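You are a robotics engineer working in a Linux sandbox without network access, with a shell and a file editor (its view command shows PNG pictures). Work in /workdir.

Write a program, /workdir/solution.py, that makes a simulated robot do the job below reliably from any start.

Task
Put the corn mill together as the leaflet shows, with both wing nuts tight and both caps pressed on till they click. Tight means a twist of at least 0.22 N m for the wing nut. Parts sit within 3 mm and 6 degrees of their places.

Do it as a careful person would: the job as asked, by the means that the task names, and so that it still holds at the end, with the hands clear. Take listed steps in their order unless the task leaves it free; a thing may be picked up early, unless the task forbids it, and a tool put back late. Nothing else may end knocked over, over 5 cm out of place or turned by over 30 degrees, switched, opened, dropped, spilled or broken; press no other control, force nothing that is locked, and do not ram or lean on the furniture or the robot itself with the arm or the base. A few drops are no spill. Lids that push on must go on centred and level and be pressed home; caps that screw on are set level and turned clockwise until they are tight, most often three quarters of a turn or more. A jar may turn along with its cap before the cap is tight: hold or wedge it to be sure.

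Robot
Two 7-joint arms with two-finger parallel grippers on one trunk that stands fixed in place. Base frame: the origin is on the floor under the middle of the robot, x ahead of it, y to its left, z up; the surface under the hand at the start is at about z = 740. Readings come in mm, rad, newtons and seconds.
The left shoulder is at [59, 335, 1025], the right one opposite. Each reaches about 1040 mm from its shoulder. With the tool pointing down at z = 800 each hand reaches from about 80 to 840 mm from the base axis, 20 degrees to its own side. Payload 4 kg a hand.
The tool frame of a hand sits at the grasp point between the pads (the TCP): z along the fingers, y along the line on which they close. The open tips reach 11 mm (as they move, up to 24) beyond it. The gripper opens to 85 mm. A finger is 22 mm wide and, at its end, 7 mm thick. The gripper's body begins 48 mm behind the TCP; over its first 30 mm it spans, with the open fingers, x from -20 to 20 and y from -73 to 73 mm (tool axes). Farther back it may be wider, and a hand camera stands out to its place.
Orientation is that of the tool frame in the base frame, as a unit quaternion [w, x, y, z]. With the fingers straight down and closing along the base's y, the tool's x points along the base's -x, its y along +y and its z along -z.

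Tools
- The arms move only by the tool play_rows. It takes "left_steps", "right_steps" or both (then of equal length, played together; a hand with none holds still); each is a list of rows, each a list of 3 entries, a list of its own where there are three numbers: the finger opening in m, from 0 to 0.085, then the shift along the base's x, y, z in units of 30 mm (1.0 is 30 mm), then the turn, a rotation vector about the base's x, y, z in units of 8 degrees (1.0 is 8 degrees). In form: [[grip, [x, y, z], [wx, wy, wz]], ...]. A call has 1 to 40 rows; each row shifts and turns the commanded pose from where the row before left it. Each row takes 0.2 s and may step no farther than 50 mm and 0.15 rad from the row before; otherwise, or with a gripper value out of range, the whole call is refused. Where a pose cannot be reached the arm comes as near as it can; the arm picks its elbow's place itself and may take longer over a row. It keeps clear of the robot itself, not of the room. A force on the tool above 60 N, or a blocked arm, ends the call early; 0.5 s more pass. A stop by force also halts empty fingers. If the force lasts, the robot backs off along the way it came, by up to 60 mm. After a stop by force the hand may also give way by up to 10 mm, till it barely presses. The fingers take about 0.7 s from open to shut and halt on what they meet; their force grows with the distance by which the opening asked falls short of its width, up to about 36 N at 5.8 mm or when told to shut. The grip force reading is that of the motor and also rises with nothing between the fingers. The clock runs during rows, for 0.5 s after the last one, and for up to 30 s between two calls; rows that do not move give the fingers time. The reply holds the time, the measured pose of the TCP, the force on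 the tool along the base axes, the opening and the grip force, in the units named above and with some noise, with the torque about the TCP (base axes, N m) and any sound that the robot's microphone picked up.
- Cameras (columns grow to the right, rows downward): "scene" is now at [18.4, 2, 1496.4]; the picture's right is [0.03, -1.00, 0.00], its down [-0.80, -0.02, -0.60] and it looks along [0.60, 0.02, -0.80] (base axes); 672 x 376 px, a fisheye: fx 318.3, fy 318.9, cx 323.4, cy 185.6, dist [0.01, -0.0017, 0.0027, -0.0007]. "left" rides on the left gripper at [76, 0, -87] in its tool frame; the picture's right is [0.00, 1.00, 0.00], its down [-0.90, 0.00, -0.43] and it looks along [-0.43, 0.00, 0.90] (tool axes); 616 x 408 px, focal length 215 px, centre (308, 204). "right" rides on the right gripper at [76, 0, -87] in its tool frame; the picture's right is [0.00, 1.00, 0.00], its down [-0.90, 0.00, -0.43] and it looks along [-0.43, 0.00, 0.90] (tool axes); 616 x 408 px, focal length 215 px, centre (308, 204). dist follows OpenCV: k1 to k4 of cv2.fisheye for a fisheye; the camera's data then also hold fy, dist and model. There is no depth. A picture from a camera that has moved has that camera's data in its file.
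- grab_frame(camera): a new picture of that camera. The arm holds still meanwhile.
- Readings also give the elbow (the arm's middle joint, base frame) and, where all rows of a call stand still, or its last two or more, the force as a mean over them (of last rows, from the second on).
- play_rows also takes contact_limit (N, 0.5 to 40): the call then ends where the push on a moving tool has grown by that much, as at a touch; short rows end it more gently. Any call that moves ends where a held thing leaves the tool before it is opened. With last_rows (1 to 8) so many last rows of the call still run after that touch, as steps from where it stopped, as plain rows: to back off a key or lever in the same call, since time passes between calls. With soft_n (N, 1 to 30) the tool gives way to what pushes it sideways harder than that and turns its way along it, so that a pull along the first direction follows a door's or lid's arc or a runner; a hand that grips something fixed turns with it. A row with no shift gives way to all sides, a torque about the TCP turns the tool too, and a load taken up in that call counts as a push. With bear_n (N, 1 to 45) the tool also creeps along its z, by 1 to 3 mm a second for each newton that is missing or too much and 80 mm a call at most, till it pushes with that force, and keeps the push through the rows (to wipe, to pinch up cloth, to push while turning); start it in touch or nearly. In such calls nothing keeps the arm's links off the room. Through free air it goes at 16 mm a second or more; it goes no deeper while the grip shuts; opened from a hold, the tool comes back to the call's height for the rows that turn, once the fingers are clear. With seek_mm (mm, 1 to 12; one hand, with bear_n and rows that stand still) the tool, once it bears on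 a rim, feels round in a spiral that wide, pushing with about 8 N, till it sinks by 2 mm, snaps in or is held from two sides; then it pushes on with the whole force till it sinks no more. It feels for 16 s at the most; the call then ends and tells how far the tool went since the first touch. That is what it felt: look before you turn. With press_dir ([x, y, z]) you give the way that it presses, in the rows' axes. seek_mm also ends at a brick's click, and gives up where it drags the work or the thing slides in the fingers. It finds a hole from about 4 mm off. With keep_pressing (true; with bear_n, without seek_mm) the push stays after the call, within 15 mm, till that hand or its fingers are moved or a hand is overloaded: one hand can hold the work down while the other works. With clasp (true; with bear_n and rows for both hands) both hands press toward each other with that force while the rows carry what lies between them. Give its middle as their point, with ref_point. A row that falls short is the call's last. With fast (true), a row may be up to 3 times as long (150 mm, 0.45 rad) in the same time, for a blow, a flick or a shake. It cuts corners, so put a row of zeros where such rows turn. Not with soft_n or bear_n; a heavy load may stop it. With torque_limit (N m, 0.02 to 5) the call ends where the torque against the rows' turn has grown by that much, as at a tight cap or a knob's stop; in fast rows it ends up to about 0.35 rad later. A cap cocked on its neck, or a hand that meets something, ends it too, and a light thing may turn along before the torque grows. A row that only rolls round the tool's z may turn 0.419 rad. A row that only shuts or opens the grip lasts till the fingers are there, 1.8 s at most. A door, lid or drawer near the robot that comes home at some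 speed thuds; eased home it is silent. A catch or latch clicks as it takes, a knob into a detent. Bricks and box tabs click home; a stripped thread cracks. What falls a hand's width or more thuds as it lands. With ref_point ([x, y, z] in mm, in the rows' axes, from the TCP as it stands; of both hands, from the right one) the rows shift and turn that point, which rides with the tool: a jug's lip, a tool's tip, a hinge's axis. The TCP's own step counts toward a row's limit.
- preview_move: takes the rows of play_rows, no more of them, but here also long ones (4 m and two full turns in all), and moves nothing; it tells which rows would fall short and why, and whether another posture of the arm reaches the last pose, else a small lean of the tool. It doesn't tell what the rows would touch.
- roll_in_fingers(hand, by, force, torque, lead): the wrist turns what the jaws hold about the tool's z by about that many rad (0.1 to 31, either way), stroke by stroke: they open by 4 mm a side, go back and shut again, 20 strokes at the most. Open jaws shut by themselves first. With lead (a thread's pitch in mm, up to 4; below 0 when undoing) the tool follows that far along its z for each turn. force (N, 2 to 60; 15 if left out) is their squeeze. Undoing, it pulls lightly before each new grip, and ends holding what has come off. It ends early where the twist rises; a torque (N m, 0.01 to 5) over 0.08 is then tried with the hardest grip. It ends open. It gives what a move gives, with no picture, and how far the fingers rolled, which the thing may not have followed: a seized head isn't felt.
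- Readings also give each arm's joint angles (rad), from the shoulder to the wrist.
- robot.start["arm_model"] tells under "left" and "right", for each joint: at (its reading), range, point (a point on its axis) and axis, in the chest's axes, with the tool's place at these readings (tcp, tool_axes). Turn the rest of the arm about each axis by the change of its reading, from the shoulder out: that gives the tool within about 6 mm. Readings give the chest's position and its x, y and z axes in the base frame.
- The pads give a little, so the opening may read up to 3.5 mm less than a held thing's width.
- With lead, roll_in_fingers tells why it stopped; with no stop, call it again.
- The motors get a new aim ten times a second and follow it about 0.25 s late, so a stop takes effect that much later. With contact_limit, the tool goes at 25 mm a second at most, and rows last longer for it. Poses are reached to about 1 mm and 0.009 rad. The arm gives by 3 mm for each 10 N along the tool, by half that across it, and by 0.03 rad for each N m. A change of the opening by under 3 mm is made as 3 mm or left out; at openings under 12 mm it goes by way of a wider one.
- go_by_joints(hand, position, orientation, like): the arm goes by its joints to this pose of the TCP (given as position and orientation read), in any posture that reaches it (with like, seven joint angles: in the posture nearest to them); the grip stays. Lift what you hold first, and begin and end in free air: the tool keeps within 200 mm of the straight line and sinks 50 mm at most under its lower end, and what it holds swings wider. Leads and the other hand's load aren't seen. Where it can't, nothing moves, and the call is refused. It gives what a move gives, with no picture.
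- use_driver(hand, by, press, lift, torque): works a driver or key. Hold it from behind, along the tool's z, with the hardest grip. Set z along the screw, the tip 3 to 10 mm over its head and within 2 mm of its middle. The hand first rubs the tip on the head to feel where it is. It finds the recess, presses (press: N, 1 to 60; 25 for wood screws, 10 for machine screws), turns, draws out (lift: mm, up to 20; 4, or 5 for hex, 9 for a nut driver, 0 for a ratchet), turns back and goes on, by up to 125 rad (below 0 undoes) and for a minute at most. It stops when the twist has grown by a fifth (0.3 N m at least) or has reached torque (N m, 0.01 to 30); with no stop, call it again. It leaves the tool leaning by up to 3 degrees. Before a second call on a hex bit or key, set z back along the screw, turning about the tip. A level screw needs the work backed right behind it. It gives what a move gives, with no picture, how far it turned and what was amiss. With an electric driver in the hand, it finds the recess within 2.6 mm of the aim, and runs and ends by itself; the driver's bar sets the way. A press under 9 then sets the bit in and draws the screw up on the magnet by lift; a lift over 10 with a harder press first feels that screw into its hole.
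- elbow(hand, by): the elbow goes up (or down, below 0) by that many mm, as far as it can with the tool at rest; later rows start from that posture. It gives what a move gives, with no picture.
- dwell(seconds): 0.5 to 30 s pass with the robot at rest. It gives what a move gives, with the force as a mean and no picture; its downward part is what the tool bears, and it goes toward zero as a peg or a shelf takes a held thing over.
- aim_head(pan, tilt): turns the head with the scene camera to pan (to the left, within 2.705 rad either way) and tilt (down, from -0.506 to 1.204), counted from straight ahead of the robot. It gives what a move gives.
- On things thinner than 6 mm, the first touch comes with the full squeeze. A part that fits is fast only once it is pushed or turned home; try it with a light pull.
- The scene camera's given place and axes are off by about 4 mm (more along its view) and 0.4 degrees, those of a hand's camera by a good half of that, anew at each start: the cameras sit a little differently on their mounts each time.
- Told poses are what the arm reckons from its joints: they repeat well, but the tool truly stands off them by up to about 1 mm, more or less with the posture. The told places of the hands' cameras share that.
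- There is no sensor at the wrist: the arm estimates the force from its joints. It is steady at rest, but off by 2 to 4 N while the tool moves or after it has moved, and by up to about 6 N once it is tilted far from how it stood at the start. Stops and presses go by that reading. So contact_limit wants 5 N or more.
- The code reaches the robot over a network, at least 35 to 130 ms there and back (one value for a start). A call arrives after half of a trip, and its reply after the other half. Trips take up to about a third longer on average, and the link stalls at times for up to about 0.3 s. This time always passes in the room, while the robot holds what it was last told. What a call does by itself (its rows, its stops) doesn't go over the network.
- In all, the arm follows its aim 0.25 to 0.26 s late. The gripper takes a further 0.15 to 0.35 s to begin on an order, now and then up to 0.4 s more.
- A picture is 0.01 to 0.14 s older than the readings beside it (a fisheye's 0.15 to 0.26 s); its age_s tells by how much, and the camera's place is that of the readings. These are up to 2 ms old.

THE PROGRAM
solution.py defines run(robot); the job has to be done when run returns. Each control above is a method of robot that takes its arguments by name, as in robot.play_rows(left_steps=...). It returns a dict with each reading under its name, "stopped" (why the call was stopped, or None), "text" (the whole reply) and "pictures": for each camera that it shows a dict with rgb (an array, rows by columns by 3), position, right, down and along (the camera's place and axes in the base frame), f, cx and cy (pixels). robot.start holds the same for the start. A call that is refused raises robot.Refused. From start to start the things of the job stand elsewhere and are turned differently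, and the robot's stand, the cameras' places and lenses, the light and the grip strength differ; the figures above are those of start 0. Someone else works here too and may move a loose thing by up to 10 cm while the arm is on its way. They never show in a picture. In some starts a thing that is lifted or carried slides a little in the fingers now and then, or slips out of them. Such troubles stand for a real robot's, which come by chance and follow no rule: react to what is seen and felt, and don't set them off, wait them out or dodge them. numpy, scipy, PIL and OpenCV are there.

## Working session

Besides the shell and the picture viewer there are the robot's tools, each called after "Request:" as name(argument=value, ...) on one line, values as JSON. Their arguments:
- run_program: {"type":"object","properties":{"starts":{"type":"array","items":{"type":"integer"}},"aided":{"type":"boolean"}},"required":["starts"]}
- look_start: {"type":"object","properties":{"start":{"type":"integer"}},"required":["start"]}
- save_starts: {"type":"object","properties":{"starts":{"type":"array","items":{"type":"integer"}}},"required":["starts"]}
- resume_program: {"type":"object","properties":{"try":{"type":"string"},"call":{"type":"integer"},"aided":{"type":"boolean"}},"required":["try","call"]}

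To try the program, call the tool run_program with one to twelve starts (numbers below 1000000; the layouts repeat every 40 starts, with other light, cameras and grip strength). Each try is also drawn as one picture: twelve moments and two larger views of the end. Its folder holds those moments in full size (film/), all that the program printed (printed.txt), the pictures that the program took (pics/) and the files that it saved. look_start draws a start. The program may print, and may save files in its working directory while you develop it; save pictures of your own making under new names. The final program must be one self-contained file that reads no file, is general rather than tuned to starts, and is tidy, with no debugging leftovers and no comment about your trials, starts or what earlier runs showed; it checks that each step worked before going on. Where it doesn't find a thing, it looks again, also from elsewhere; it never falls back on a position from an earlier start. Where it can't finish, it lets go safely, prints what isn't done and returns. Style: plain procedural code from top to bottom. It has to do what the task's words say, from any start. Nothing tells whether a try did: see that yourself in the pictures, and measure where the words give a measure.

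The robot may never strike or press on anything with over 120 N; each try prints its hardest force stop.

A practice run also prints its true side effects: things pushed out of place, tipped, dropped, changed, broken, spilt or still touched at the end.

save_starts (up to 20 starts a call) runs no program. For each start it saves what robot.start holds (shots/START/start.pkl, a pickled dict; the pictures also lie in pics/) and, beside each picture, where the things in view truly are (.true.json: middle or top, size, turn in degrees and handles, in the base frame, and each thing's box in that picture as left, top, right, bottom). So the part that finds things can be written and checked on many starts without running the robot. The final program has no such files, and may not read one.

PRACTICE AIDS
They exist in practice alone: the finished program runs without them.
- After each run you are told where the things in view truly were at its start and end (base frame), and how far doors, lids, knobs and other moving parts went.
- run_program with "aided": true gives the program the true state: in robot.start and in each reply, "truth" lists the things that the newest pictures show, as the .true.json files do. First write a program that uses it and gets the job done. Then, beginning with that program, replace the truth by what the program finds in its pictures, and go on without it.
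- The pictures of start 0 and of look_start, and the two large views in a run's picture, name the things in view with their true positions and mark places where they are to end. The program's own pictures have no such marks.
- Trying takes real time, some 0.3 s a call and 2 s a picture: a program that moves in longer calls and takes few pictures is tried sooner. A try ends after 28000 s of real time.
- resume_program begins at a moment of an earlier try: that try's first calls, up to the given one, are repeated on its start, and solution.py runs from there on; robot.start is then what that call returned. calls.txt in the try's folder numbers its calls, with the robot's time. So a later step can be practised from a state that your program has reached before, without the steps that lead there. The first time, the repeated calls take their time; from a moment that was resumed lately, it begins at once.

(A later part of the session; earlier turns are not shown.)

```bash
cd /workdir/dev; cat src/70_fit_on* src/80_fasten*
```

```text
# ---------------------------------------------------------------- fitting a part

# on: the part that guides it; x: where along that part; mouth and seat: heights over the
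# base's foot at which its foot meets the guide and ends; key: between turns that fit.
Step = collections.namedtuple('Step', 'kind on x mouth seat key')
STEPS = [
    Step('pan', 'base', 0, 24, 16, 0),
    Step('bed stone', 'base', 0, 32, 24, 0),
    Step('bush', 'bed stone', 0, 62, 50, 0),
    Step('spindle', 'bush', 0, 70, 48, 90),
    Step('runner stone', 'spindle', 0, 168, 48, 90),
    Step('worm', 'spindle', 0, 192, 88, 0),
    Step('hopper', 'runner stone', 0, 86, 72, 0),
    Step('tube', 'base', -POST_X, 165, 16, 0),
    Step('tube', 'base', POST_X, 165, 16, 0),
    Step('bridge', 'spindle', 0, 192, 138, 180),
    Step('bush', 'spindle', 0, 192, 136, 0),
    Step('washer', 'base', -POST_X, 165, 148.5, 0),
    Step('washer', 'base', POST_X, 165, 148.5, 0),
    Step('wing nut', 'base', -POST_X, 165, 157.2, 0),
    Step('wing nut', 'base', POST_X, 165, 157.2, 0),
    Step('crank', 'spindle', 0, 192, 160, 90),
    Step('black cap', 'spindle', 0, 192, 182, 0),
    Step('grip', 'crank', PIN_X, 236, 182, 0),
    Step('blue cap', 'crank', PIN_X, 236, 226, 0),
]


def fitted_things(job, *kinds):
    return [thing for thing in job['things'] if thing['fitted'] and thing['kind'] in kinds]


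def guide_of(job, step):
    return min(fitted_things(job, step.on), key=lambda thing: thing['pose'][2, 3])


def on_loose_spindle(job, step):
    """Till its upper bush is in, the spindle can lean."""
    return step.on == 'spindle' and len(fitted_things(job, 'bush')) < 2


def seat_pose(job, step, height):
    """The upright pose on the guide at a height over the base's foot.

    A part meets a leaning spindle at its tip, and then draws it upright.
    """
    guide, base = guide_of(job, step)['pose'] @ pose(step.x), job['base']['pose']
    place = apply(guide, (base[2, 3] + height - guide[2, 3]) * UP)
    if on_loose_spindle(job, step):
        share = np.interp(step.mouth - height, (17, 22), (1, 0))
        place = share * apply(guide, HEIGHTS['spindle'] * UP) + (1 - share) * base[:3, 3]
    turn = wrap(yaw_of(guide) - yaw_of(base), 90) if step.on == 'spindle' and HOLDS[step.kind].swing else 0
    return pose(*place[:2], base[2, 3] + height, yaw_of(base) + turn)


def hover_height(job, step):
    """The height over the base's foot at which the part is clear of all that is under it."""
    mill = [apply(thing['pose'], HULLS[thing['kind']]) for thing in fitted_things(job, *LOOKS)]
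    seat = seat_pose(job, step, step.mouth)
    cloud = apply(inverse(seat), np.vstack(mill))
    cloud = cloud[(cloud[:, 2] > 0) & (length(cloud[:, :2]) < RADII[step.kind] + 6)]
    under = [point[2] for point in cloud if depth_within(point, step.kind, np.eye(4)) > -6]
    return step.mouth + max(under, default=0) + 20


def carry_along(things, before, after):
    for thing in things:
        thing['pose'] = after @ inverse(before) @ thing['pose']


def measure_group(job, things, views, slack, followers=()):
    """Fits things that move as one, the first of them setting the axes, and moves followers along."""
    (kind, frame), *riders = [(thing['kind'], thing['pose']) for thing in things]
    fitted = refine(views, kind, frame, slack, known_things(job, *things), frame, riders=riders)
    note('   measured', kind, views[-1]['n'], apply(fitted, [PIN_X * (kind == 'crank'), 0, HEIGHTS[kind]]) - apply(frame, [PIN_X * (kind == 'crank'), 0, HEIGHTS[kind]]), fitted if kind == 'base' else inverse(job['base']['pose']) @ fitted, round(match(views, kind, fitted, known_things(job, *things)), 2))  # DBG
    carry_along(followers or things, frame, fitted)


def measure_base(job, views):
    measure_group(job, fitted_things(job, 'base', 'bridge'), views, [1, 1, 0, 0, 0, 0.3], fitted_things(job, *LOOKS))


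def find_lean(job):
    """Looks at the loose spindle with an empty hand, and measures how it leans in its lower bush."""
    spindle, pivot = things_of(job, 'spindle')[0], 10
    views = look_round(job, apply(spindle['pose'], 115 * UP), 230)
    measure_base(job, views)
    upright = pose(*job['base']['pose'][:2, 3], spindle['pose'][2, 3], yaw_of(spindle['pose']))
    line = np.arange(-0.25, 0.25, 0.004)
    slopes, scores = np.array(list(itertools.product(line, line, [0]))), 0
    for view in views:
        edges = visible_edges(view, 'spindle', upright, known_things(job, spindle))
        scores += edge_scores(view, edges, upright, slopes[:, None] * (edges[:, 2:3] - pivot), 0.8)
    spindle['pose'] = turned(upright, np.degrees(np.cross(UP, slopes[scores.argmax()])), apply(upright, pivot * UP))
    note('   lean', [view['n'] for view in views], slopes[scores.argmax()][:2] * 133, match(views, 'spindle', spindle['pose'], known_things(job, spindle)), match(views, 'spindle', upright, known_things(job, spindle)))  # DBG


def crank_group(job):
    return fitted_things(job, 'crank', 'grip', 'blue cap')


def measure_crank(job, views):
    measure_group(job, crank_group(job), views, [0.5, 0.5, 0.3, 0.7, 0.5, 1.5])


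def find_crank(job):
    """Looks at the crank with an empty hand, and measures how it is turned."""
    group = crank_group(job)
    views = look_round(job, apply(group[0]['pose'], [26, 0, 25]), 260)
    measure_base(job, views)
    frame = group[0]['pose']
    level = pose(*job['base']['pose'][:2, 3], frame[2, 3], yaw_of(frame))
    carry_along(group, frame, search(views, 'crank', level, 0, 1, range(-60, 61, 2), known_things(job, *group)))
    measure_crank(job, views)


def measure_mill(job, step, views):
    """Measures the mill, then the part of it that guides the next one."""
    guide = guide_of(job, step)
    measure_base(job, views)
    if step.on == 'crank':
        measure_crank(job, views)
    elif step.on == 'spindle':
        if not on_loose_spindle(job, step):
            measure_group(job, [guide], views, [0.1, 0.1, 0, 0.3, 0.3, 3])
    elif step.on != 'base':
        measure_group(job, [guide], views, [0.7, 0.7, 0, 0, 0, 0])
    elif step.x:
        post = guide['pose'] @ pose(step.x)
        frame = refine(views, 'post', post, [0.5, 0.5, 0, 0, 0, 0], known_things(job, guide), reaches=(2, 1.5, 1.5))
        note('   post', (frame - post)[:2, 3], round(match(views, 'post', frame, known_things(job, guide)), 2))  # DBG
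        carry_along(fitted_things(job, *LOOKS), post, frame)


def mill_has_moved(job, hand, views):
    """If the views do not show the base in its place, looks for it from higher up."""
    frame, others = job['base']['pose'], known_things(job, job['base'])
    if match(views, 'base', refine_resting(views, 'base', frame, others, 1), others) > 0.2:
        return False
    views = [view for yaws in ((180, 150, 210), (90, 60, 30)) for view in look_at(job, hand, frame[:3, 3], 520, yaws)]
    found = search(views, 'base', frame, 120, 4, range(-40, 41, 2), blur=1.6)
    found = refine_resting(views, 'base', found, [])
    note('   mill moved?', found, (found - frame)[:2, 3], match(views, 'base', found), match(views, 'base', frame))  # DBG
    if match(views, 'base', found) > match(views, 'base', frame) + 0.1:
        carry_along(fitted_things(job, *LOOKS), frame, found)
    return True


def follow_load(job, hand, view):
    """Checks that the part is still in the fingers, and if it has slid down between them."""
    thing = job['loads'][hand]
    if not is_holding(job, hand, thing['hold']):
        lose_load(job, hand)
    kind, views, others = thing['kind'], [dict(view, load=[])], known_things(job)
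    stayed, slid = (search(views, kind, view['tool'] @ thing['held'], 0, 1, others=others, lifts=lifts, blur=0.5)
                    for lifts in (np.arange(-1, 1.1, 0.5), np.arange(-12, 6.1, 0.5)))
    gain = match(views, kind, slid, others) - match(views, kind, stayed, others)
    note('   load', view['n'], 'slide', (slid - view['tool'] @ thing['held'])[2, 3], 'gain', round(gain, 2), 'SLID' * int(gain > 0.17))  # DBG
    if gain > 0.17:
        thing['held'] = inverse(view['tool']) @ slid
    thing['pose'] = view['tool'] @ thing['held']


def load_pose(job, hand):
    return tool_now(job, hand) @ job['loads'][hand]['held']


def load_height(job, hand):
    return load_pose(job, hand)[2, 3] - job['base']['pose'][2, 3]


def tool_for(job, hand, step, spin, height):
    """The tool's pose that has the held part on its guide at a height."""
    return seat_pose(job, step, height) @ pose(yaw=spin) @ inverse(job['loads'][hand]['held'])


def easiest_spin(job, hand, step):
    """The held part's turn against its seat that suits the hand best."""
    thing, seat = job['loads'][hand], seat_pose(job, step, step.seat)
    cloud = surroundings(job, thing, seat[:3, 3], seat[2, 3] + max(thing['hold'].low, 1))
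    lift, costs = hover_height(job, step) - step.seat, spins_of(step.kind, step.key or 5)
    for spin in costs:
        tool = tool_for(job, hand, step, spin, step.seat)
        costs[spin] += seat_cost(job, hand, thing['hold'], tool, seat, lift, cloud)
        costs[spin] += abs(wrap(yaw_of(tool) - yaw_of(tool_now(job, hand)))) / 900
    if min(costs.values()) == np.inf:
        raise Trouble(f'the {step.kind} sits badly in the fingers')
    return min(costs, key=costs.get)


def bring_over(job, hand, step):
    """Brings the part over its place and measures both; returns its turn against the seat's own."""
    for checked in (False, True):
        spin = easiest_spin(job, hand, step)
        tool, views = tool_for(job, hand, step, spin, hover_height(job, step)), []
        if step.on == 'crank':
            travel(job, hand, side_look(job, hand, tool, gap_now(job, hand), (75, -75)))
            views.append(photograph(job, hand))
        if not travel(job, hand, tool):
            raise Trouble('the hand did not get over the mill')
        views.append(photograph(job, hand))
        follow_load(job, hand, views[-1])
        if checked or not mill_has_moved(job, hand, views):
            measure_mill(job, step, views)
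            return spin


def end_height(step):
    """A washer is let go early, since the finger tips stand out under it."""
    return step.seat + 7 * (step.kind == 'washer')


def is_down(job, hand, step):
    """A part that sinks past its seat has gone down beside its guide."""
    off = length((load_pose(job, hand) - seat_pose(job, step, step.seat))[:2, 3])
    return step.seat - 7 < load_height(job, hand) < end_height(step) + 3 and off < 4.5


def lower(job, hand, step, spin, keep_aside=0):
    """Lowers the part along its guide till it bears on something, coming back to the guide's axis."""
    end = end_height(step)
    least = end - (9 if step.on == 'crank' else 5)
    for _ in range(4):
        start = load_height(job, hand)
        aside = (job['aims'][hand] - tool_for(job, hand, step, spin, start))[:3, 3] * [1, 1, 0]
        heights = np.r_[np.arange(start - 3, end + 4, -3), np.arange(min(start - 1, end + 4), least, -1), least]
        path = [shifted(tool_for(job, hand, step, spin, height), aside * share)
                for height, share in zip(heights, np.linspace(1, keep_aside, len(heights)))]
        stopped = play(job, hand, rows_along([job['aims'][hand], *path], job['grip'][hand]), contact_limit=9)
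        note('   lower', step.seat, '->', round(load_height(job, hand), 1), (load_pose(job, hand) - seat_pose(job, step, load_height(job, hand)))[:2, 3])  # DBG
        if not stopped or is_down(job, hand, step) or load_height(job, hand) > start - 1.5:
            return


def peck(job, hand, step, spin):
    """Tries places round the aim, lifting between them, so that the crank is not dragged along."""
    for radius, angles in ((1.2, range(0, 360, 90)), (2.2, range(22, 360, 45))):
        for angle in angles:
            rise(job, hand, 4)
            move(job, hand, shifted(tool_for(job, hand, step, spin, step.mouth + 4), radius * pose(yaw=angle)[:3, 0]))
            lower(job, hand, step, spin, keep_aside=1)
            if is_down(job, hand, step):
                return


def twist(job, hand, swing):
    """Turns the held part to and fro under a light push till its square drops in."""
    height, start = load_height(job, hand), yaw_of(job['aims'][hand])
    for end in np.repeat([swing, -swing, 0], 2):
        aim, middle = job['aims'][hand], load_pose(job, hand)[:3, 3]
        turn = wrap(start + end - yaw_of(aim))
        if abs(turn) > 2 and load_height(job, hand) > height - 4:
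            turns = np.linspace(0, turn, min(int(abs(turn) / 2) + 2, 41))
            path = [turned(aim, part * UP, middle) for part in turns]
            bear(job, hand, 8, rows_along(path, job['grip'][hand]), torque_limit=0.3)
    return wrap(yaw_of(job['aims'][hand]) - start)


def work_down(job, hand, step, spin):
    """Takes the part down its guide, feeling its way where it catches; tells if it got to its seat."""
    move(job, hand, tool_for(job, hand, step, spin, hover_height(job, step) - 14))
    catches, swing = 0, HOLDS[step.kind].swing
    while catches < 2:
        height = load_height(job, hand)
        lower(job, hand, step, spin)
        follow_load(job, hand, photograph(job, hand))
        if not is_down(job, hand, step) and step.kind == 'blue cap':
            peck(job, hand, step, spin)
        if not is_down(job, hand, step) and swing:
            spin += twist(job, hand, min(swing * (1 + 2 * catches), 50))
        if not is_down(job, hand, step):
            bear(job, hand, 10, seek_mm=4)
            note('   sought', round(load_height(job, hand), 1), (load_pose(job, hand) - seat_pose(job, step, load_height(job, hand)))[:2, 3])  # DBG
        if is_down(job, hand, step):
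            return True
        catches += load_height(job, hand) > height - 3
    return False


def set_true(job, hand, step):
    """Brings a part that can still shift on its seat back to the mill's axis, and square with the base."""
    frame, base = load_pose(job, hand), job['base']['pose']
    turn = wrap(yaw_of(base) - yaw_of(frame), step.key) if step.key else 0
    shift = (base - frame)[:3, 3] * [1, 1, 0] * (step.kind != 'crank')
    note('   true', shift[:2], turn)  # DBG
    if abs(turn) > 1.5 or length(shift) > 1.5:
        rise(job, hand, 2)
        glide(job, hand, shifted(turned(job['aims'][hand], turn * UP, frame[:3, 3]), shift), 6, contact_limit=15)
        descend(job, hand, shifted(job['aims'][hand], -2 * UP))


def slide_on(job, hand, step):
    """Threads the held part on its guide and takes it down to its seat; a fixed guide is tried twice."""
    for _ in range(1 if step.on == 'crank' or on_loose_spindle(job, step) else 2):
        if work_down(job, hand, step, bring_over(job, hand, step)):
            if step.kind in ('runner stone', 'worm', 'hopper', 'crank'):
                set_true(job, hand, step)
            return
        rise(job, hand, hover_height(job, step) - load_height(job, hand), 6)
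    raise Trouble(f'the {step.kind} does not go down')


def is_on_seat(job, hand, step, thing):
    """Measures the mill with its new part; if that does not show from above, looks from the sides."""
    over = job['aims'][hand]
    for offsets in ((), (80,), (-80,)):
        if offsets:
            travel(job, hand, side_look(job, hand, over, gap_now(job, hand), offsets))
        views, others = [photograph(job, hand)], known_things(job, thing)
        measure_mill(job, step, views)
        if step.kind != 'bridge':
            lean = 1.0 * (step.kind == 'spindle')
            measure_group(job, [thing], views, [0.7, 0.7, 0, lean, lean, 2 * bool(LOOKS[step.kind].period)])
        frame = search(views, step.kind, thing['pose'], 1, 1, others=others, lifts=range(-2, 3), blur=0.5)
        note('   home', views[0]['n'], likeness(views, step.kind, frame, others))  # DBG
        if likeness(views, step.kind, frame, others) > 0.35:
            return True
    return False


def leave_on_seat(job, hand, step):
    """Lets the part go and sees that it is home."""
    thing, guide = job['loads'][hand], guide_of(job, step)
    frame = pose(*seat_pose(job, step, step.seat)[:3, 3], yaw_of(thing['pose']))
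    if step.on == 'crank':
        frame[:3, :3] = guide['pose'][:3, :3]
    if on_loose_spindle(job, step):
        driver = frame if step.kind == 'runner stone' else guide['pose']
        guide['pose'] = pose(*frame[:2, 3], guide['pose'][2, 3], yaw_of(driver))
    let_go(job, hand, 25)
    thing['pose'], thing['fitted'] = frame, True
    if not is_on_seat(job, hand, step, thing):
        thing.update({'pose': None, 'fitted': False, 'last place': frame[:3, 3]})
        raise Trouble(f'the {step.kind} is not on its seat')


# ---------------------------------------------------------------- nuts, crank and caps

NUT_HOME, NUT_STROKES = 149.6, 11
FORK_GAP, WING_GAP, WEIGHT_GAP = 19.5, 44.0, 33.5
STROKE = 194.0


def easiest_slant(job, point):
    """The hand and the least outward lean, as a rotation vector, that can roll over point."""
    for lean, hand in itertools.product(range(0, 22, 2), hands_in_turn(job)):
        arm = job['arms'][hand]
        outward = unit((point - arm['shoulder']) * [1, 1, 0])
        slant = lean * np.cross(outward, UP)
        yaw = np.degrees(np.arctan2(outward[1], outward[0])) + 180
        if strain(arm, turned(tool_pose(point + 25 * UP, yaw), slant, point)) < 1.5:
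            return hand, slant, yaw
    raise Trouble('no hand reaches over the mill')


def roll(job, hand, by, sink=0.0, **options):
    """Rolls the tool round its own axis, clockwise from above if by is over 0."""
    start = job['aims'][hand]
    shares = np.linspace(0, 1, int(abs(by) / 6.6) + 2)
    path = [shifted(start @ pose(yaw=by * share), -sink * share * UP) for share in shares]
    return play(job, hand, rows_along(path, job['grip'][hand]), **options)


def twist_reading(job, hand):
    play(job, hand, still_rows(job['grip'][hand], 3))
    return job['reply'][hand + '_torque'][2]


def tighten(job, hand):
    """Tells the twist that the nut has borne: the torque in the grip less that out of it."""
    set_grip(job, hand, FORK_GAP + 10)
    free = twist_reading(job, hand)
    set_grip(job, hand, 0.0)
    for _ in range(8):
        loaded = twist_reading(job, hand)
        note('      twist', round(loaded - free, 2), gap_now(job, hand))  # DBG
        if loaded - free > 0.36:
            break
        roll(job, hand, 1.5)
    else:
        loaded = twist_reading(job, hand)
    set_grip(job, hand, FORK_GAP + 10)
    return loaded - twist_reading(job, hand)


def measure_nut(job, hand, nut):
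    """Measures a nut's turn and height on its post; tells its height over the base's foot."""
    views, others = [photograph(job, hand)], known_things(job, nut)
    home = pose(*nut['pose'][:2, 3], job['base']['pose'][2, 3] + NUT_HOME)
    nut['pose'] = search(views, 'wing nut', home, 0, 1, range(0, 180, 4), others, np.arange(-1, 9.6, 0.5), 0.5)
    note('   nut', views[0]['n'], nut['pose'], round(match(views, 'wing nut', nut['pose'], others), 2))  # DBG
    return nut['pose'][2, 3] - job['base']['pose'][2, 3]


def screw_down(job, nut):
    """Drives a nut by its wings, half a turn at a time, with the fingers as a loose fork."""
    hand, slant, middle = easiest_slant(job, apply(nut['pose'], 13 * UP))
    use_hand(job, hand)
    yaw = middle + wrap(yaw_of(nut['pose']) - middle, 180)
    fork = tool_pose(apply(nut['pose'], (27 + 0.35 * length(slant)) * UP), yaw)
    fork = turned(fork, slant, apply(nut['pose'], 13 * UP))
    travel(job, hand, shifted(fork, 22 * UP), WING_GAP)
    move(job, hand, fork, 4, contact_limit=9)
    left = yaw - middle + STROKE / 2
    for stroke in range(30):
        set_grip(job, hand, FORK_GAP)
        before, height = job['aims'][hand], nut['pose'][2, 3]
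        if roll(job, hand, left, torque_limit=0.38):
            twist = tighten(job, hand)
            note('   TWIST', twist)  # DBG
            if twist > 0.28:
                set_grip(job, hand, WING_GAP)
                home = measure_nut(job, hand, nut) < NUT_HOME + 2.5 or stroke >= NUT_STROKES
                rise(job, hand, 35)
                if home:
                    return
                raise Trouble('a wing nut binds before it is down')
            left -= (-turn_between(before, job['aims'][hand])[2] + 20) % 360 - 20
            if left > 3:
                continue
        else:
            left = 0
        set_grip(job, hand, WING_GAP)
        roll(job, hand, -STROKE)
        left += STROKE
        measure_nut(job, hand, nut)
        move(job, hand, shifted(job['aims'][hand], (nut['pose'][2, 3] - height) * UP))
    rise(job, hand, 35)
    raise Trouble('a wing nut does not get tight')


def swing_plan(job, turn):
    """The hand, and its poses, for leading the crank's counterweight through a turn."""
    crank = crank_group(job)[0]
    frame, hold = crank['pose'], Hold(WEIGHT_GAP, 24.5)
    places = [apply(frame @ pose(yaw=part), [WEIGHT_X, 0, 0]) for part in np.linspace(0, turn, int(abs(turn) / 2) + 3)]
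    cloud, plans = surroundings(job, crank, frame[:3, 3], frame[2, 3] + hold.low), []
    for hand, half, skew, lean in itertools.product(SIDES, (0, 180), (0, 20, -20), LEANS):
        grasp = Grasp(hand, hold, yaw_of(frame) + turn / 2 + half + skew, lean, 0, 0)
        tools = [grasp_pose('crank', pose(*place), grasp) for place in places]
        cost = max(pose_cost(job, hand, tool, 25, [WEIGHT_GAP], cloud) for tool in (tools[0], tools[-1]))
        plans.append((cost + (lean / 22) ** 2 + abs(skew) / 5, hand, tools))
    return cheapest(plans)


def swing_crank(job):
    """Turns the crank to where the leaflet has it, with the fingers loose about its counterweight."""
    for _ in range(4):
        find_crank(job)
        frame = crank_group(job)[0]['pose']
        turn = np.clip(wrap(yaw_of(job['base']['pose']) - yaw_of(frame)), -95, 95)
        note('   swing', turn)  # DBG
        if abs(turn) < 3:
            return
        cost, hand, tools = swing_plan(job, turn + 1.5 * np.sign(turn))
        if cost == np.inf:
            return
        use_hand(job, hand)
        if travel(job, hand, shifted(tools[0], 25 * UP), WEIGHT_GAP + 14) and not descend(job, hand, tools[0]):
            set_grip(job, hand, WEIGHT_GAP)
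            play(job, hand, rows_along(tools, WEIGHT_GAP), contact_limit=20)
            set_grip(job, hand, WEIGHT_GAP + 14)
            weight = apply(tool_now(job, hand) @ inverse(tools[0]) @ frame, [WEIGHT_X, 0, 0])
            x, y, _ = apply(inverse(frame), weight) / WEIGHT_X
            carry_along(crank_group(job), frame, turned(frame, np.degrees(np.arctan2(y, x)) * UP, frame[:3, 3]))
        rise(job, hand, 55)


def clicks(job):
    """How many catches have been heard to take, less those heard to let go."""
    return sum(sound in ('snap', 'click') for sound in job['sounds']) - job['sounds'].count('pop')


def press_cap(job, cap, most=45):
    """Presses on a cap with the shut fingers, harder and harder till it clicks; tells the force."""
    top = apply(cap['pose'], (HEIGHTS[cap['kind']] + 2) * UP)
    hand, slant, yaw = easiest_slant(job, top)
    use_hand(job, hand)
    yaw += np.clip(wrap(yaw_of(job['aims'][hand]) - yaw), -90, 90)
    tool = turned(tool_pose(top + tip_reach(0) * UP, yaw), slant, top)
    travel(job, hand, shifted(tool, 12 * UP))
    set_grip(job, hand, 0.0)
    heard = len(job['sounds'])
    move(job, hand, shifted(tool, -6 * UP), 2, contact_limit=8)
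    for force in range(10, most + 1, 5):
        bear(job, hand, force, still_rows(0, 6))
        note('   pressed', force, (tool_now(job, hand) - tool)[:3, 3])  # DBG
        if {'snap', 'click'} & set(job['sounds'][heard:]):
            break
    rise(job, hand, 25, 3)
    set_grip(job, hand, 60.0)
    return force


def snap_on(job, cap):
    """Presses a cap home; a push on the crank's pin may lever the cap on its hub loose again."""
    caps = fitted_things(job, *CAPS)
    cap['force'] = press_cap(job, cap, 15 if clicks(job) >= len(caps) else 45)
    for other in caps:
        if other is not cap and 'pop' in job['sounds']:
            press_cap(job, other, min(other['force'] + 5, 45))
    if clicks(job) < len(caps):
        raise Trouble(f"the {cap['kind']} does not click")
```

```bash
cd /workdir/dev; cat src/90_job*; cat t_main.py; cat build.py
```

```text
# ---------------------------------------------------------------- the job

def plan_fitting(job, thing, step):
    """The cost and grasp for bringing a part to its seat; a small one has to stand for that."""
    if is_lying(thing['pose']) and thing['kind'] in SMALL:
        return np.inf, None
    seat = seat_pose(job, step, step.seat)
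    return plan_grasp(job, thing, seat, step.key, hover_height(job, step) - step.seat)[:2]


def fetch(job, step):
    """Picks up a loose part for the step; tells with which hand."""
    loose = [thing for thing in things_of(job, step.kind) if not thing['fitted']]
    for _ in range(8):
        if all(thing['pose'] is None for thing in loose):
            seek_again(job, loose[0])
        plans = [(*plan_fitting(job, thing, step), thing) for thing in loose if thing['pose'] is not None]
        _, grasp, thing = cheapest(plans)
        if grasp is None:
            rearrange(job, thing)
        elif pick(job, thing, grasp):
            return grasp.hand
    raise Trouble(f'the {step.kind} could not be picked up')


def put_back(job, hand):
    """Sets the held part down: a small one in the open, else where it was taken from."""
    thing = job['loads'][hand]
    kind, goals = thing['kind'], [thing['taken from']]
    if kind in SMALL and not is_lying(goals[0]):
        goals = [pose(*spot, yaw) for spot in free_spots(job, kind) for yaw in range(0, 360, 30)] or goals
    costs = [seat_cost(job, hand, thing['hold'], goal @ inverse(thing['held']), goal, 40,
                       surroundings(job, thing, goal[:3, 3], MAT + 1)) for goal in goals]
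    set_down(job, hand, goals[np.argmin(costs)] if min(costs) < np.inf else thing['taken from'])


def empty_hands(job):
    for hand in SIDES:
        if job['loads'][hand]:
            put_back(job, hand)


def place_part(job, step):
    """Brings the step's part to its seat, with new tries after a mishap."""
    for tries_left in (4, 3, 2, 1, 0):
        try:
            empty_hands(job)
            if step.kind == 'pan':
                clear_round_mill(job)
            elif step.on == 'crank':
                find_crank(job)
            elif on_loose_spindle(job, step):
                find_lean(job)
            hand = fetch(job, step)
            thing = job['loads'][hand]
            checkpoint(job, step)  # DBG
            slide_on(job, hand, step)
            leave_on_seat(job, hand, step)
            return hand, thing
        except Trouble as trouble:
            note('TROUBLE', trouble, photograph(job, job['at work'])['n'])  # DBG
            if not tries_left:
                raise
            print(f'Trying again: {trouble}.')


def do_step(job, step):
    checkpoint(job, step)  # DBG
    if step.kind == CAPS[0]:
        job['sounds'] = []
    hand, thing = place_part(job, step)
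    if step.kind == 'wing nut':
        screw_down(job, thing)
    elif step.kind in CAPS:
        snap_on(job, thing)
    else:
        rise(job, hand, max(hover_height(job, step) - step.seat - 25, 10), 25)
    if step.kind in ('crank', 'blue cap'):
        swing_crank(job)


def clear_hands(job):
    """Sets down what is still held and takes both hands away from the work."""
    try:
        empty_hands(job)
        for hand in SIDES:
            if 'rest' in job['arms'][hand]:
                park(job, hand)
    except (Trouble, job['robot'].Refused) as trouble:
        print(f'The hands are not clear: {trouble}.')


def run(robot):
    job, done = new_job(robot), 0
    try:
        survey(job)
        for step in STEPS:
            do_step(job, step)
            done += 1
        print('The mill is together, both wing nuts are tight and both caps have clicked.')
    except (Trouble, robot.Refused) as trouble:
        print(f"Stopped: {trouble}. Not done: {', '.join(step.kind for step in STEPS[done:])}.")
    clear_hands(job)
def run(robot):
    import traceback, base64
    robot = spy(robot); job = new_job(robot); first = 0
    try:
        if STATE:
            state, first, DBG['calls'], DBG['n'] = pickle.loads(base64.b64decode(STATE)); job.update(state)
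            for t in job['things']:
                if 'hold' in t: t['hold'] = Hold(*t['hold'])
        else:
            survey(job)
        for step in STEPS[first:LAST + 1]:
            do_step(job, step)
        if LAST + 1 < len(STEPS): checkpoint(job, STEPS[LAST + 1])
        else:
            look_at(job, 'right', job['base']['pose'][:3, 3] + 170 * UP, 230, (180, 150), (55, 50, 45, 40))
            clear_hands(job)
            print('END')
    except Exception:
        note(traceback.format_exc()); print(traceback.format_exc()[-100:])
# build.py final | build.py [last=N] [from=RUN:TAG] [extra.py ...]
import sys,glob,base64,pickle
src=''.join(open(f).read() for f in sorted(glob.glob('/workdir/dev/src/*.py')))
opt=dict(a.split('=') for a in sys.argv[1:] if '=' in a);extra=[a for a in sys.argv[1:] if a.endswith('.py')] or ['/workdir/dev/t_main.py']
if sys.argv[1:]==['final']:
    src=''.join(l for l in src.splitlines(True) if not l.rstrip().endswith('# DBG'))
else:
    state=None
    if 'from' in opt:
        r,t=opt['from'].split(':');d=glob.glob(f'/workdir/runs/{r}')[0];raw=open(f'{d}/ck{t}.pkl','rb').read();state=base64.b64encode(raw);print('resume',d.split('/')[-1],'call',pickle.loads(raw)[2])
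    src+=open('/workdir/dev/dbg.py').read()+f'\n\nSTATE={state!r}\nLAST={opt.get("last",99)}\n'+''.join('\n\n'+open(f).read() for f in extra)
compile(src,'s','exec');open('/workdir/solution.py','w').write(src);print(src.count('\n'),'lines')
```

```bash
cd /workdir/dev; cat dbg.py; cat lg; cat st; cat ed.py; cat vw.py; cat tr.py; cat core.py; ls ../runs | tail -30; nproc; free -g
```

```text
np.set_printoptions(precision=2, suppress=True, linewidth=200, legacy='1.25')
DBG = {'n': 0, 'calls': 0, 'last': {}, 't': 0}
KNOWN = ('t:', 'left_', 'right_', 'chest', 'head pan', 'left joints', 'right joints', 'stops so far')


import copyreg
copyreg.pickle(Hold, lambda hold: (tuple, (list(hold),)))


def tilt_of(frame):
    return np.degrees(np.arccos(np.clip(frame[2, 2], -1, 1)))


def note(*a):
    def f(x):
        if isinstance(x, np.ndarray) and x.shape == (4, 4):
            return '<%.1f %.1f %.1f yaw %.1f tilt %.1f>' % (*x[:3, 3], heading_of(x), tilt_of(x))
        if isinstance(x, (float, np.floating)):
            return '%.4g' % x
        if isinstance(x, tuple):
            return '(' + ' '.join(map(f, x)) + ')'
        return ' '.join(str(x).split()) if isinstance(x, np.ndarray) else str(x)
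    with open('log.txt', 'a') as o:
        o.write(' '.join(map(f, a)) + '\n')


def spy(robot):
    class Spy:
        start = robot.start
        Refused = robot.Refused
        def __getattr__(self, name):
            def call(**k):
                r = getattr(robot, name)(**k)
                DBG['calls'] += 1
                DBG['last'] = r
                DBG['t'] = r.get('t', DBG['t'])
                return r
            return call
    return Spy()


def trace(job, hand, options):
    r = job['reply']
    extra = [l for l in r['text'].split('\n') if l and not l.startswith(KNOWN)]
    if options or extra or r['stopped']:
        note('    #%d' % DBG['calls'], r['t'], hand[0], ' '.join('%s=%s' % (k[:4], v) for k, v in options.items() if k not in ('press_dir', 'ref_point')), np.array(r[hand + '_position']), 'yaw %.1f' % yaw_of(tool_now(job, hand)), 'F', np.array(r[hand + '_force']), 'Tz', r[hand + '_torque'][2], 'gap', r[hand + '_finger_gap'], '|', ' / '.join(extra)[:300])


def keep(job, hand, picture, view):
    DBG['n'] += 1
    view['n'] = DBG['n']
    p = dict(picture, rgb=cv2.imencode('.png', picture['rgb'])[1])
    pickle.dump(dict(picture=p, hand=hand, tool=view['tool'], gap=view['gap'], mount=job['mounts'].get(hand, np.eye(4)), truth=DBG['last'].get('truth'), call=DBG['calls'],
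                     things=[dict(t) for t in job['things']]), open('v%03d.pkl' % DBG['n'], 'wb'))


def checkpoint(job, step):
    i = STEPS.index(step)
    tag = '%d%s' % (i, 'h' if any(job['loads'].values()) else '')
    note('== step', tag, step.kind, 'call', DBG['calls'], 't', DBG['t'])
    pickle.dump(({k: v for k, v in job.items() if k not in ('robot', 'reply')}, i, DBG['calls'], DBG['n']), open('ck%s.pkl' % tag, 'wb'))
#!/bin/bash
# lg [run] : short log
d=${1:-$(ls -d /workdir/runs/* | tail -1)}; [ -d "$d" ] || d=$(ls -d /workdir/runs/*$1 | tail -1)
grep -v -E "^   try|^found" $d/log.txt | sed -E 's/; the commanded pose.*//; s/stopped in row ([0-9]+) \((left|right) hand\)/STOP\1/; s/the force on the tool changed by as much as was asked/force/; s/the (left|right) tool went since the first touch/went/; s/ tilt 0.0//; s/ yaw -?0.0>/>/' | grep -v -E "cont=[0-9]+ .*\| $" | cut -c1-230
#!/bin/bash
# st RUN STEP [lines] : log of one step
/workdir/dev/lg $1 | awk -v s=$2 '/^== step/{on=($3==s||$3==s"h")} on' | head -${3:-30} | cut -c1-${W:-150}
def sub(f,a,b,n=1):
    p='/workdir/dev/'+(f if '.' in f else __import__('glob').glob(f'src/{f}*',root_dir='/workdir/dev')[0]);s=open(p).read()
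    assert s.count(a)>=1,(f,a[:60]);assert n==0 or s.count(a)==n,(f,a[:60],s.count(a));open(p,'w').write(s.replace(a,b))
def fn(name,new):
    import glob,re
    for p in glob.glob('/workdir/dev/src/*.py'):
        s=open(p).read();m=re.search(r'^def %s\(.*?(?=^\n\n\S|\Z)'%name,s,re.S|re.M)
        if m:
            new=new.strip('\n')
            open(p,'w').write(s[:m.start()]+new+'\n'+s[m.end():] if new else s[:m.start()-2]+s[m.end():]);return
    raise KeyError(name)
# vw.py RUN n[:kind][:i] ...  (full picture with overlays, or a crop round a kind)
from core import *
d=sorted(glob.glob('/workdir/runs/*'+sys.argv[1]))[-1];ims=[]
for a in sys.argv[2:]:
    n,*k=a.split(':');v=lv(d,int(n))
    try: T=lv(d,int(n)+1)['things'] if a.endswith('+') else v['things']
    except Exception: T=v['things']
    T=[dict(t) for t in T if t['pose'] is not None]
    for t in T:
        if 'held' in t and not t['fitted'] and v['gap']<t.get('hold',HOLDS[t['kind']])[0]+4: t['pose']=v['tool']@t['held']
    T=[(t['kind'],t['pose']) for t in T]
    if k and k[0]:
        t=min([t for t in T if t[0].startswith(k[0].rstrip('+'))],key=lambda t:length(t[1][:3,3]-v['tool'][:3,3]));o=[x for x in T if x is not t]
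        ims+=[crop(v,*t,o,size=204,draw=dr,pad=1.8,label=n) for dr in (0,1)]
    else:
        im=(np.clip(v['rgb']/np.percentile(v['rgb'],99.5),0,1)**.7*255).astype(np.uint8)[:,:,::-1].copy()
        for t in T if k else []:
            for u in edge_pixels(v,visible_edges(v,*t,[x for x in T if x is not t]),t[1])[0][::2]: cv2.circle(im,tuple((u*8).round().astype(int)),3,(255,255,0),-1,cv2.LINE_AA,3)
        cv2.putText(im,n,(3,14),0,.5,(0,255,255),1);ims.append(im[:340])
sheet(ims,min(len(ims),2 if ims[0].shape[1]>300 else 6))
# tr.py RUN n0 n1 kind... : truth of kinds (in the base's frame if near) over the views
from core import *
d=sorted(glob.glob('/workdir/runs/*'+sys.argv[1]))[-1]
last=None
for n in range(int(sys.argv[2]),int(sys.argv[3])+1):
    r=ld(f'{d}/v{n:03d}.pkl');T=r['truth'] or []
    s=' | '.join('%s %s yaw %s z %s%s'%(NAMES.get(t['name'],t['name']),t['centre'],t['yaw'],t['foot_top_z'],' tilt %s'%t['tilt'] if t.get('tilt') else '') for t in T if any(NAMES.get(t['name'],t['name']).startswith(k) for k in sys.argv[4:]))
    if s!=last: print(n,s)
    last=s
import glob,os,sys,pickle,time
for f in sorted(glob.glob('/workdir/dev/src/*.py')): exec(compile(open(f).read(),f,'exec'))
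np.set_printoptions(precision=2,suppress=True,linewidth=160)
NAMES={'corn mill base':'base','masa pan':'pan','furrowed bed stone':'bed stone','bronze bush':'bush','steel spindle':'spindle','runner stone':'runner stone','feed worm':'worm','corn hopper':'hopper','spacer tube':'tube','bridge bar':'bridge','washer':'washer','crank arm':'crank','wooden crank grip':'grip','wing nut':'wing nut','black spindle cap':'black cap','blue grip cap':'blue cap'}
def true_things(ts):
    out={}
    for t in ts:
        k=NAMES.get(t['name'],t['name']);f=pose(*t['centre'][:2],t['foot_top_z'][0],t['yaw'])
        if k=='crank': f=f@pose(-(HULLS[k][:,0].max()+HULLS[k][:,0].min())/2)
        out.setdefault((k,tuple(t['centre'])),(k,f))
    return list(out.values())
def ld(f): return pickle.load(open(f,'rb'))
def crop(view,kind,frame,others=(),size=260,draw=True,label=None,pad=1.25,g=.6):
    px=project(view,apply(frame,HULLS[kind]));c=(px.max(0)+px.min(0))/2;w=min(600,max((px.max(0)-px.min(0)).max()*pad,40));s=size/w
    M=np.array([[-s,0,size/2+s*c[0]],[0,-s,size/2+s*c[1]]])
    im=cv2.warpAffine(np.float32(view['rgb'])/16,M,(size,size),flags=cv2.INTER_CUBIC);im=(np.clip(im/max(60,np.percentile(im,99.5)),0,1)**g*255).astype(np.uint8)[:,:,::-1].copy()
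    if draw:
        for u in edge_pixels(view,visible_edges(view,kind,frame,others),frame)[0]@M[:,:2].T+M[:,2]: cv2.circle(im,tuple((u*8).round().astype(int)),7,(255,255,0),-1,cv2.LINE_AA,3)
    cv2.putText(im,label or kind,(3,12),0,.42,(0,255,255),1);return im
def sheet(ims,cols=6,out='/tmp/m.png'):
    ims=list(ims)
    while len(ims)%cols: ims.append(ims[0]*0)
    cv2.imwrite(out,np.vstack([np.hstack(ims[i:i+cols]) for i in range(0,len(ims),cols)]))
def lv(d,n,mount=None):
    r=ld(f'{d}/v{n:03d}.pkl');p=dict(r['picture'],rgb=cv2.imdecode(r['picture']['rgb'],1))
    v=make_view(p,r['tool'],r['gap'],r['mount'] if mount is None else mount);v.update(n=n,hand=r['hand'],truth=r['truth'],things=r['things'],call=r['call']);return v
def rundir(s): return sorted(glob.glob(f'/workdir/runs/*_start{s}'))[-1]
import json
def start_truth(s): return true_things(sum([json.load(open(f))['things'] for f in glob.glob(f'/workdir/shots/{s}/pics/*.true.json')],[]))
def start_views(s):
    d=ld(f'/workdir/shots/{s}/start.pkl');return [make_view(d['pictures']['scene'])]+[make_view(d['pictures'][h],tool_now({'reply':d},h)) for h in SIDES]
L=[]
def tilt_of(f): return np.degrees(np.arccos(np.clip(f[2,2],-1,1)))
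def note(*a): L.append(a)
020_start10
020_start6
021_start0
021_start13
021_start19
021_start2
021_start3
021_start4
021_start5
021_start7
021_start8
021_start9
022_start5
022_start6
023_start16
023_start19
023_start5
023_start6
024_start0
024_start1
024_start10
024_start11
024_start16
024_start2
024_start3
024_start4
024_start6
024_start7
024_start8
024_start9
2
               total        used        free      shared  buff/cache   available
Mem:               3           0           2           0           0           3
Swap:              0           0           0
```

```bash
cd /workdir/dev; ./lg 024_start1 | grep -n -i -E "hardest|arm so far" | head -5 | cut -c1-330; grep -n -i "hardest press" ../runs/024_*/log.txt | awk -F: '{print $1}' | uniq -c; ls ../runs/024_start1 | grep -v -E "^v[0-9]|^ck"; cat ../runs/024_start1/printed.txt
```

```text
313:    #406 837.5 r  [ 343.5 -387.2 815.2] yaw -63.0 F [-0.1 -0.9 -2.1] Tz -0.09 gap 37.6 | the right upper arm leant on something, up to 56 N / hardest press of base, trunk or arm so far: 56 N
317:    #407 839.8 r  [ 343.6 -388.2 815.1] yaw -62.8 F [-0.5 -2.3 -1.4] Tz -0.18 gap 37.6 | the right upper arm leant on something, up to 85 N / hardest press of base, trunk or arm so far: 84 N / STOP2: the arm was blocked (upper arm
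320:    #409 845.8 r  [ 469.5 -355.3 809.5] yaw 173.3 F [-0.5 -2. -1.3] Tz -0.08 gap 37.6 | hardest press of base, trunk or arm so far: 84 N
323:    #411 846.9 r  [ 469.2 -356.6 808.6] yaw 173.3 F [ 1.1 0.1 -0.5] Tz -0.05 gap 37.6 | hardest press of base, trunk or arm so far: 84 N
324:    #412 849.5 r cont=9 [ 469.6 -356.3 777.7] yaw 173.3 F [-2.1 -2.4 1. ] Tz -0.06 gap 37.6 | hardest press of base, trunk or arm so far: 84 N
    248 ../runs/024_start1/log.txt
calls.txt
film
film.png
log.txt
pics
printed.txt
solution.py
Trying again: the bush does not go down.
END
```

```bash
cd /workdir/dev; W=220 ./st 024_start8 9 90
```

```text
== step 9 bridge call 212 t 431.1
   measured base 76 [-0.16 0.37 0. ] <604.6 162.1 750.0 yaw -77.8> 0.65
   lean [75, 76] [-15.69 -6.12] 0.3554 0.08269
   plan bridge inf None None
   plan bridge 2.295 (left 32 0 10 0 52) <468.7 434.1 750.0 yaw 105.0>
   sight bridge [77] 1.04 [0.78] <393.7 130.6 757.0 yaw 92.9> [-0.79 0.24 0. ]
      askew bridge 0.9878 0.9883 0.4503 <393.7 130.4 756.7 yaw 92.9 tilt 0.3>
   sight bridge [77, 78] 0.99 [0.77 0.71] <393.7 130.3 757.0 yaw 92.9> [ 0.04 -0.31 0. ]
   gripped bridge 79 32 moved [0.07 0.02 0. ] held [ 4.57 -0.34 23.87] 0.54
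   load 80 slide -0.5 gain 0 
   plan bridge inf None None
TROUBLE no hand can bring the bridge to its place 81
   measured base 83 [-0.26 0.01 0. ] <604.3 162.1 750.0 yaw -77.8> 0.64
   lean [82, 83] [-15.16 -6.12] 0.3988 0.01187
   plan bridge inf None None
TROUBLE no hand can bring the bridge to its place 84
   measured base 86 [ 0.11 -0.17 0. ] <604.4 162.0 750.0 yaw -77.8> 0.65
   lean [85, 86] [-15.69 -6.12] 0.3673 -0.04974
   plan bridge inf None None
TROUBLE no hand can bring the bridge to its place 87
   measured base 89 [-0.04 0.26 0. ] <604.4 162.2 750.0 yaw -77.9> 0.65
   lean [88, 89] [-15.69 -6.12] 0.3592 -0.04859
   plan bridge inf None None
TROUBLE no hand can bring the bridge to its place 90
   measured base 92 [-0.03 0.1 0. ] <604.4 162.3 750.0 yaw -77.8> 0.64
   lean [91, 92] [-15.69 -6.12] 0.3402 -0.02786
   plan bridge inf None None
TROUBLE no hand can bring the bridge to its place 93
Traceback (most recent call last):
  File "solution.py", line 2269, in run
    do_step(job, step)
    ~~~~~~~^^^^^^^^^^^
  File "solution.py", line 2156, in do_step
    hand, thing = place_part(job, step)
                  ~~~~~~~~~~^^^^^^^^^^^
  File "solution.py", line 2139, in place_part
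    hand = fetch(job, step)
  File "solution.py", line 2105, in fetch
    rearrange(job, thing)
    ~~~~~~~~~^^^^^^^^^^^^
  File "solution.py", line 1569, in rearrange
    raise Trouble(f"no hand can bring the {thing['kind']} to its place")
<run_path>.Trouble: no hand can bring the bridge to its place
```

```bash
cd /workdir/dev; grep -n "#40[3-9] " ../runs/024_start1/log.txt | cut -c1-600; W=200 ./st 024_start1 10 70; sed -n 400,412p ../runs/024_start1/calls.txt | cut -c1-250
```

```text
421:    #406 837.5 r  [ 343.5 -387.2 815.2] yaw -63.0 F [-0.1 -0.9 -2.1] Tz -0.09 gap 37.6 | the right upper arm leant on something, up to 56 N / hardest press of base, trunk or arm so far: 56 N
425:    #407 839.8 r  [ 343.6 -388.2 815.1] yaw -62.8 F [-0.5 -2.3 -1.4] Tz -0.18 gap 37.6 | the right upper arm leant on something, up to 85 N / hardest press of base, trunk or arm so far: 84 N / stopped in row 2 (right hand): the arm was blocked (upper arm on something outside); the commanded pose is now the measured one
428:    #409 845.8 r  [ 469.5 -355.3 809.5] yaw 173.3 F [-0.5 -2. -1.3] Tz -0.08 gap 37.6 | hardest press of base, trunk or arm so far: 84 N
== step 10 bush call 238 t 469.5
   measured base 84 [-0.2 0.26 0. ] <503.2 4.8 750.0 yaw -96.3> 0.55
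   lean [83, 84] [ 0.27 -1.86] 0.2558 0.1676
   plan bush 3.796 (right 22 339.2 0 0 42) <503.2 4.8 886.0 yaw -66.3>
   sight bush [85] 0.85 [0.56] <398.0 50.7 750.0> [0.06 0.09 0. ]
      askew bush 0.8301 0.8394 0.7297 <398.6 49.8 750.0 yaw 0.0 tilt 3.7>
   sight bush [85, 86] 0.83 [0.56 0.53] <398.0 50.7 750.0> [ 0.01 -0.01 0. ]
   gripped bush 87 21.2 moved [0.12 0.13 0. ] held [-0.22 -0.2 37.1 ] 0.42
== step 10h bush call 251 t 495.1
   load 88 slide 0 gain 0 
   measured base 88 [ 0.2 -0.29 0. ] <503.4 4.5 750.0 yaw -96.3> 0.54
   lower 136 -> 135.9 [0.38 0.42]
   load 89 slide -12 gain 0.29 SLID
    #257 513.4 r bear=10 seek=4 [502.1 2.9 922.9] yaw -87.2 F [ 1.7 -0.5 0.2] Tz -0.08 gap 21.2 | went: [-2.1, -1.9, 0.0] / STOP3: it sank and bears again, or is held from two sides
   sought 123.8 [-0.78 -1.35]
   lower 136 -> 130.4 [-1.52 -1.33]
   load 90 slide -7 gain 0.3 SLID
    #260 532.4 r bear=10 seek=4 [505.2 4.4 922.5] yaw -85.9 F [-6.1 3. 7.5] Tz -0.11 gap 21.2 | went: [3.2, 1.3, -0.1]
   sought 116.4 [ 1.05 -0.6 ]
   lower 136 -> 124.9 [ 1.02 -1.8 ]
   load 91 slide -1 gain 0 
    #263 551.8 r bear=10 seek=4 [504.6 3.6 922.4] yaw -86.6 F [-3.7 1.6 5.7] Tz 0.07 gap 21.2 | went: [-0.3, 0.5, -0.3]
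   sought 116.3 [ 1.52 -2.71]
   lower 136 -> 125.4 [ 1.41 -2.76]
   load 92 slide -0.5 gain 0 
    #266 556.1 r bear=10 seek=4 [505. 3.5 922.1] yaw -87.4 F [-1.3 -1.9 0. ] Tz -0.11 gap 21.2 | went: [-0.2, 1.5, -6.8] / STOP3: it sank and bears again, or is held from two sides
   sought 116 [ 1.67 -3.21]
TROUBLE the bush does not go down 93
   load 94 slide 2 gain 0.02 
   measured base 96 [ 0.44 -0.53 0. ] <503.8 4.0 750.0 yaw -96.2> 0.55
   lean [95, 96] [ 0.27 -1.33] 0.2607 0.1822
   plan bush 3.341 (right 22 279.2 0 0 42) <503.8 4.0 886.0 yaw -6.2>
   sight bush [97] 0 [0.] <350.4 147.8 750.0> [-6.07 8.06 0. ]
   seek bush [356.48 139.72 750. ] [98, 99, 100] (0.6566 <323.2 158.6 770.1 yaw -3.2 tilt 176.7>)
   seek bush [373.52 208.34 750. ] [101, 102, 103] (0.8893 <324.3 160.6 750.0>)
   plan bush 3.563 (left 22 114.2 10 0 42) <503.8 4.0 886.0 yaw -6.2>
   sight bush [104] 0.84 [0.55] <320.5 153.6 750.0> [-3.79 -7.03 0. ]
      askew bush 0.5016 0.5532 2.68 <323.5 157.5 747.9 yaw -0.0 tilt 2.8>
   sight bush [104, 105] 0.86 [0.72 0.54] <322.9 160.3 770.2 yaw -0.0 tilt 179.9> [ 2.38 6.68 20.18]
   plan bush inf None None
   plan bush inf None None
   plan bush inf None None
   plan bush 8.068 (left 22 90 38 0 42) <344.3 10.3 761.0 yaw 180.0 tilt 90.0>
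   plan bush 8.021 (left 22 90 38 0 42) <344.3 10.3 761.0 yaw 180.0 tilt 90.0>
   plan bush 8.455 (left 22 90 45 0 42) <344.3 10.3 761.0 yaw 180.0 tilt 90.0>
   plan bush inf None None
   plan bush inf None None
   plan bush inf None None
   plan bush inf None None
   plan bush 7.414 (left 22 270 -45 0 42) <344.3 10.3 761.0 yaw 180.0 tilt 90.0>
   plan bush 7.702 (left 22 270 -45 0 42) <344.3 10.3 761.0 yaw 180.0 tilt 90.0>
   plan bush inf None None
   plan bush inf None None
   plan bush 11.7 (left 22 90 38 0 42) <344.3 10.3 761.0 yaw 180.0 tilt 90.0>
   sight bush [106] 0 [0.] <324.9 162.3 770.2 yaw 146.0 tilt 179.9> [2. 2. 0.]
   seek bush [322.92 160.28 750. ] [107, 108, 109] (0.8404 <323.4 159.8 750.0>)
   seek bush [373.52 208.34 750. ] [110, 111, 112] (0.8953 <322.7 159.6 770.1 yaw -0.5 tilt 180.0>)
   plan bush inf None None
   plan bush inf None None
   plan bush inf None None
   plan bush 8.049 (left 22 90 38 0 42) <344.3 10.3 761.0 yaw 180.0 tilt 90.0>
   plan bush 8.001 (left 22 90 38 0 42) <344.3 10.3 761.0 yaw 180.0 tilt 90.0>
   plan bush 8.469 (left 22 90 45 0 42) <344.3 10.3 761.0 yaw 180.0 tilt 90.0>
   plan bush inf None None
   plan bush inf None None
   plan bush inf None None
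   plan bush inf None None
   plan bush 7.448 (left 22 270 -45 0 42) <344.3 10.3 761.0 yaw 180.0 tilt 90.0>
   plan bush 7.747 (left 22 270 -45 0 42) <344.3 10.3 761.0 yaw 180.0 tilt 90.0>
   plan bush inf None None
400 824.4 s play_rows
401 824.5 s grab_frame
402 825.5 s play_rows
403 831.8 s play_rows
404 835.7 s play_rows
405 835.8 s grab_frame
406 837.5 s play_rows
407 839.8 s play_rows
408 839.9 s grab_frame
409 845.8 s play_rows
410 846.0 s grab_frame
411 846.9 s play_rows
412 849.5 s play_rows
```

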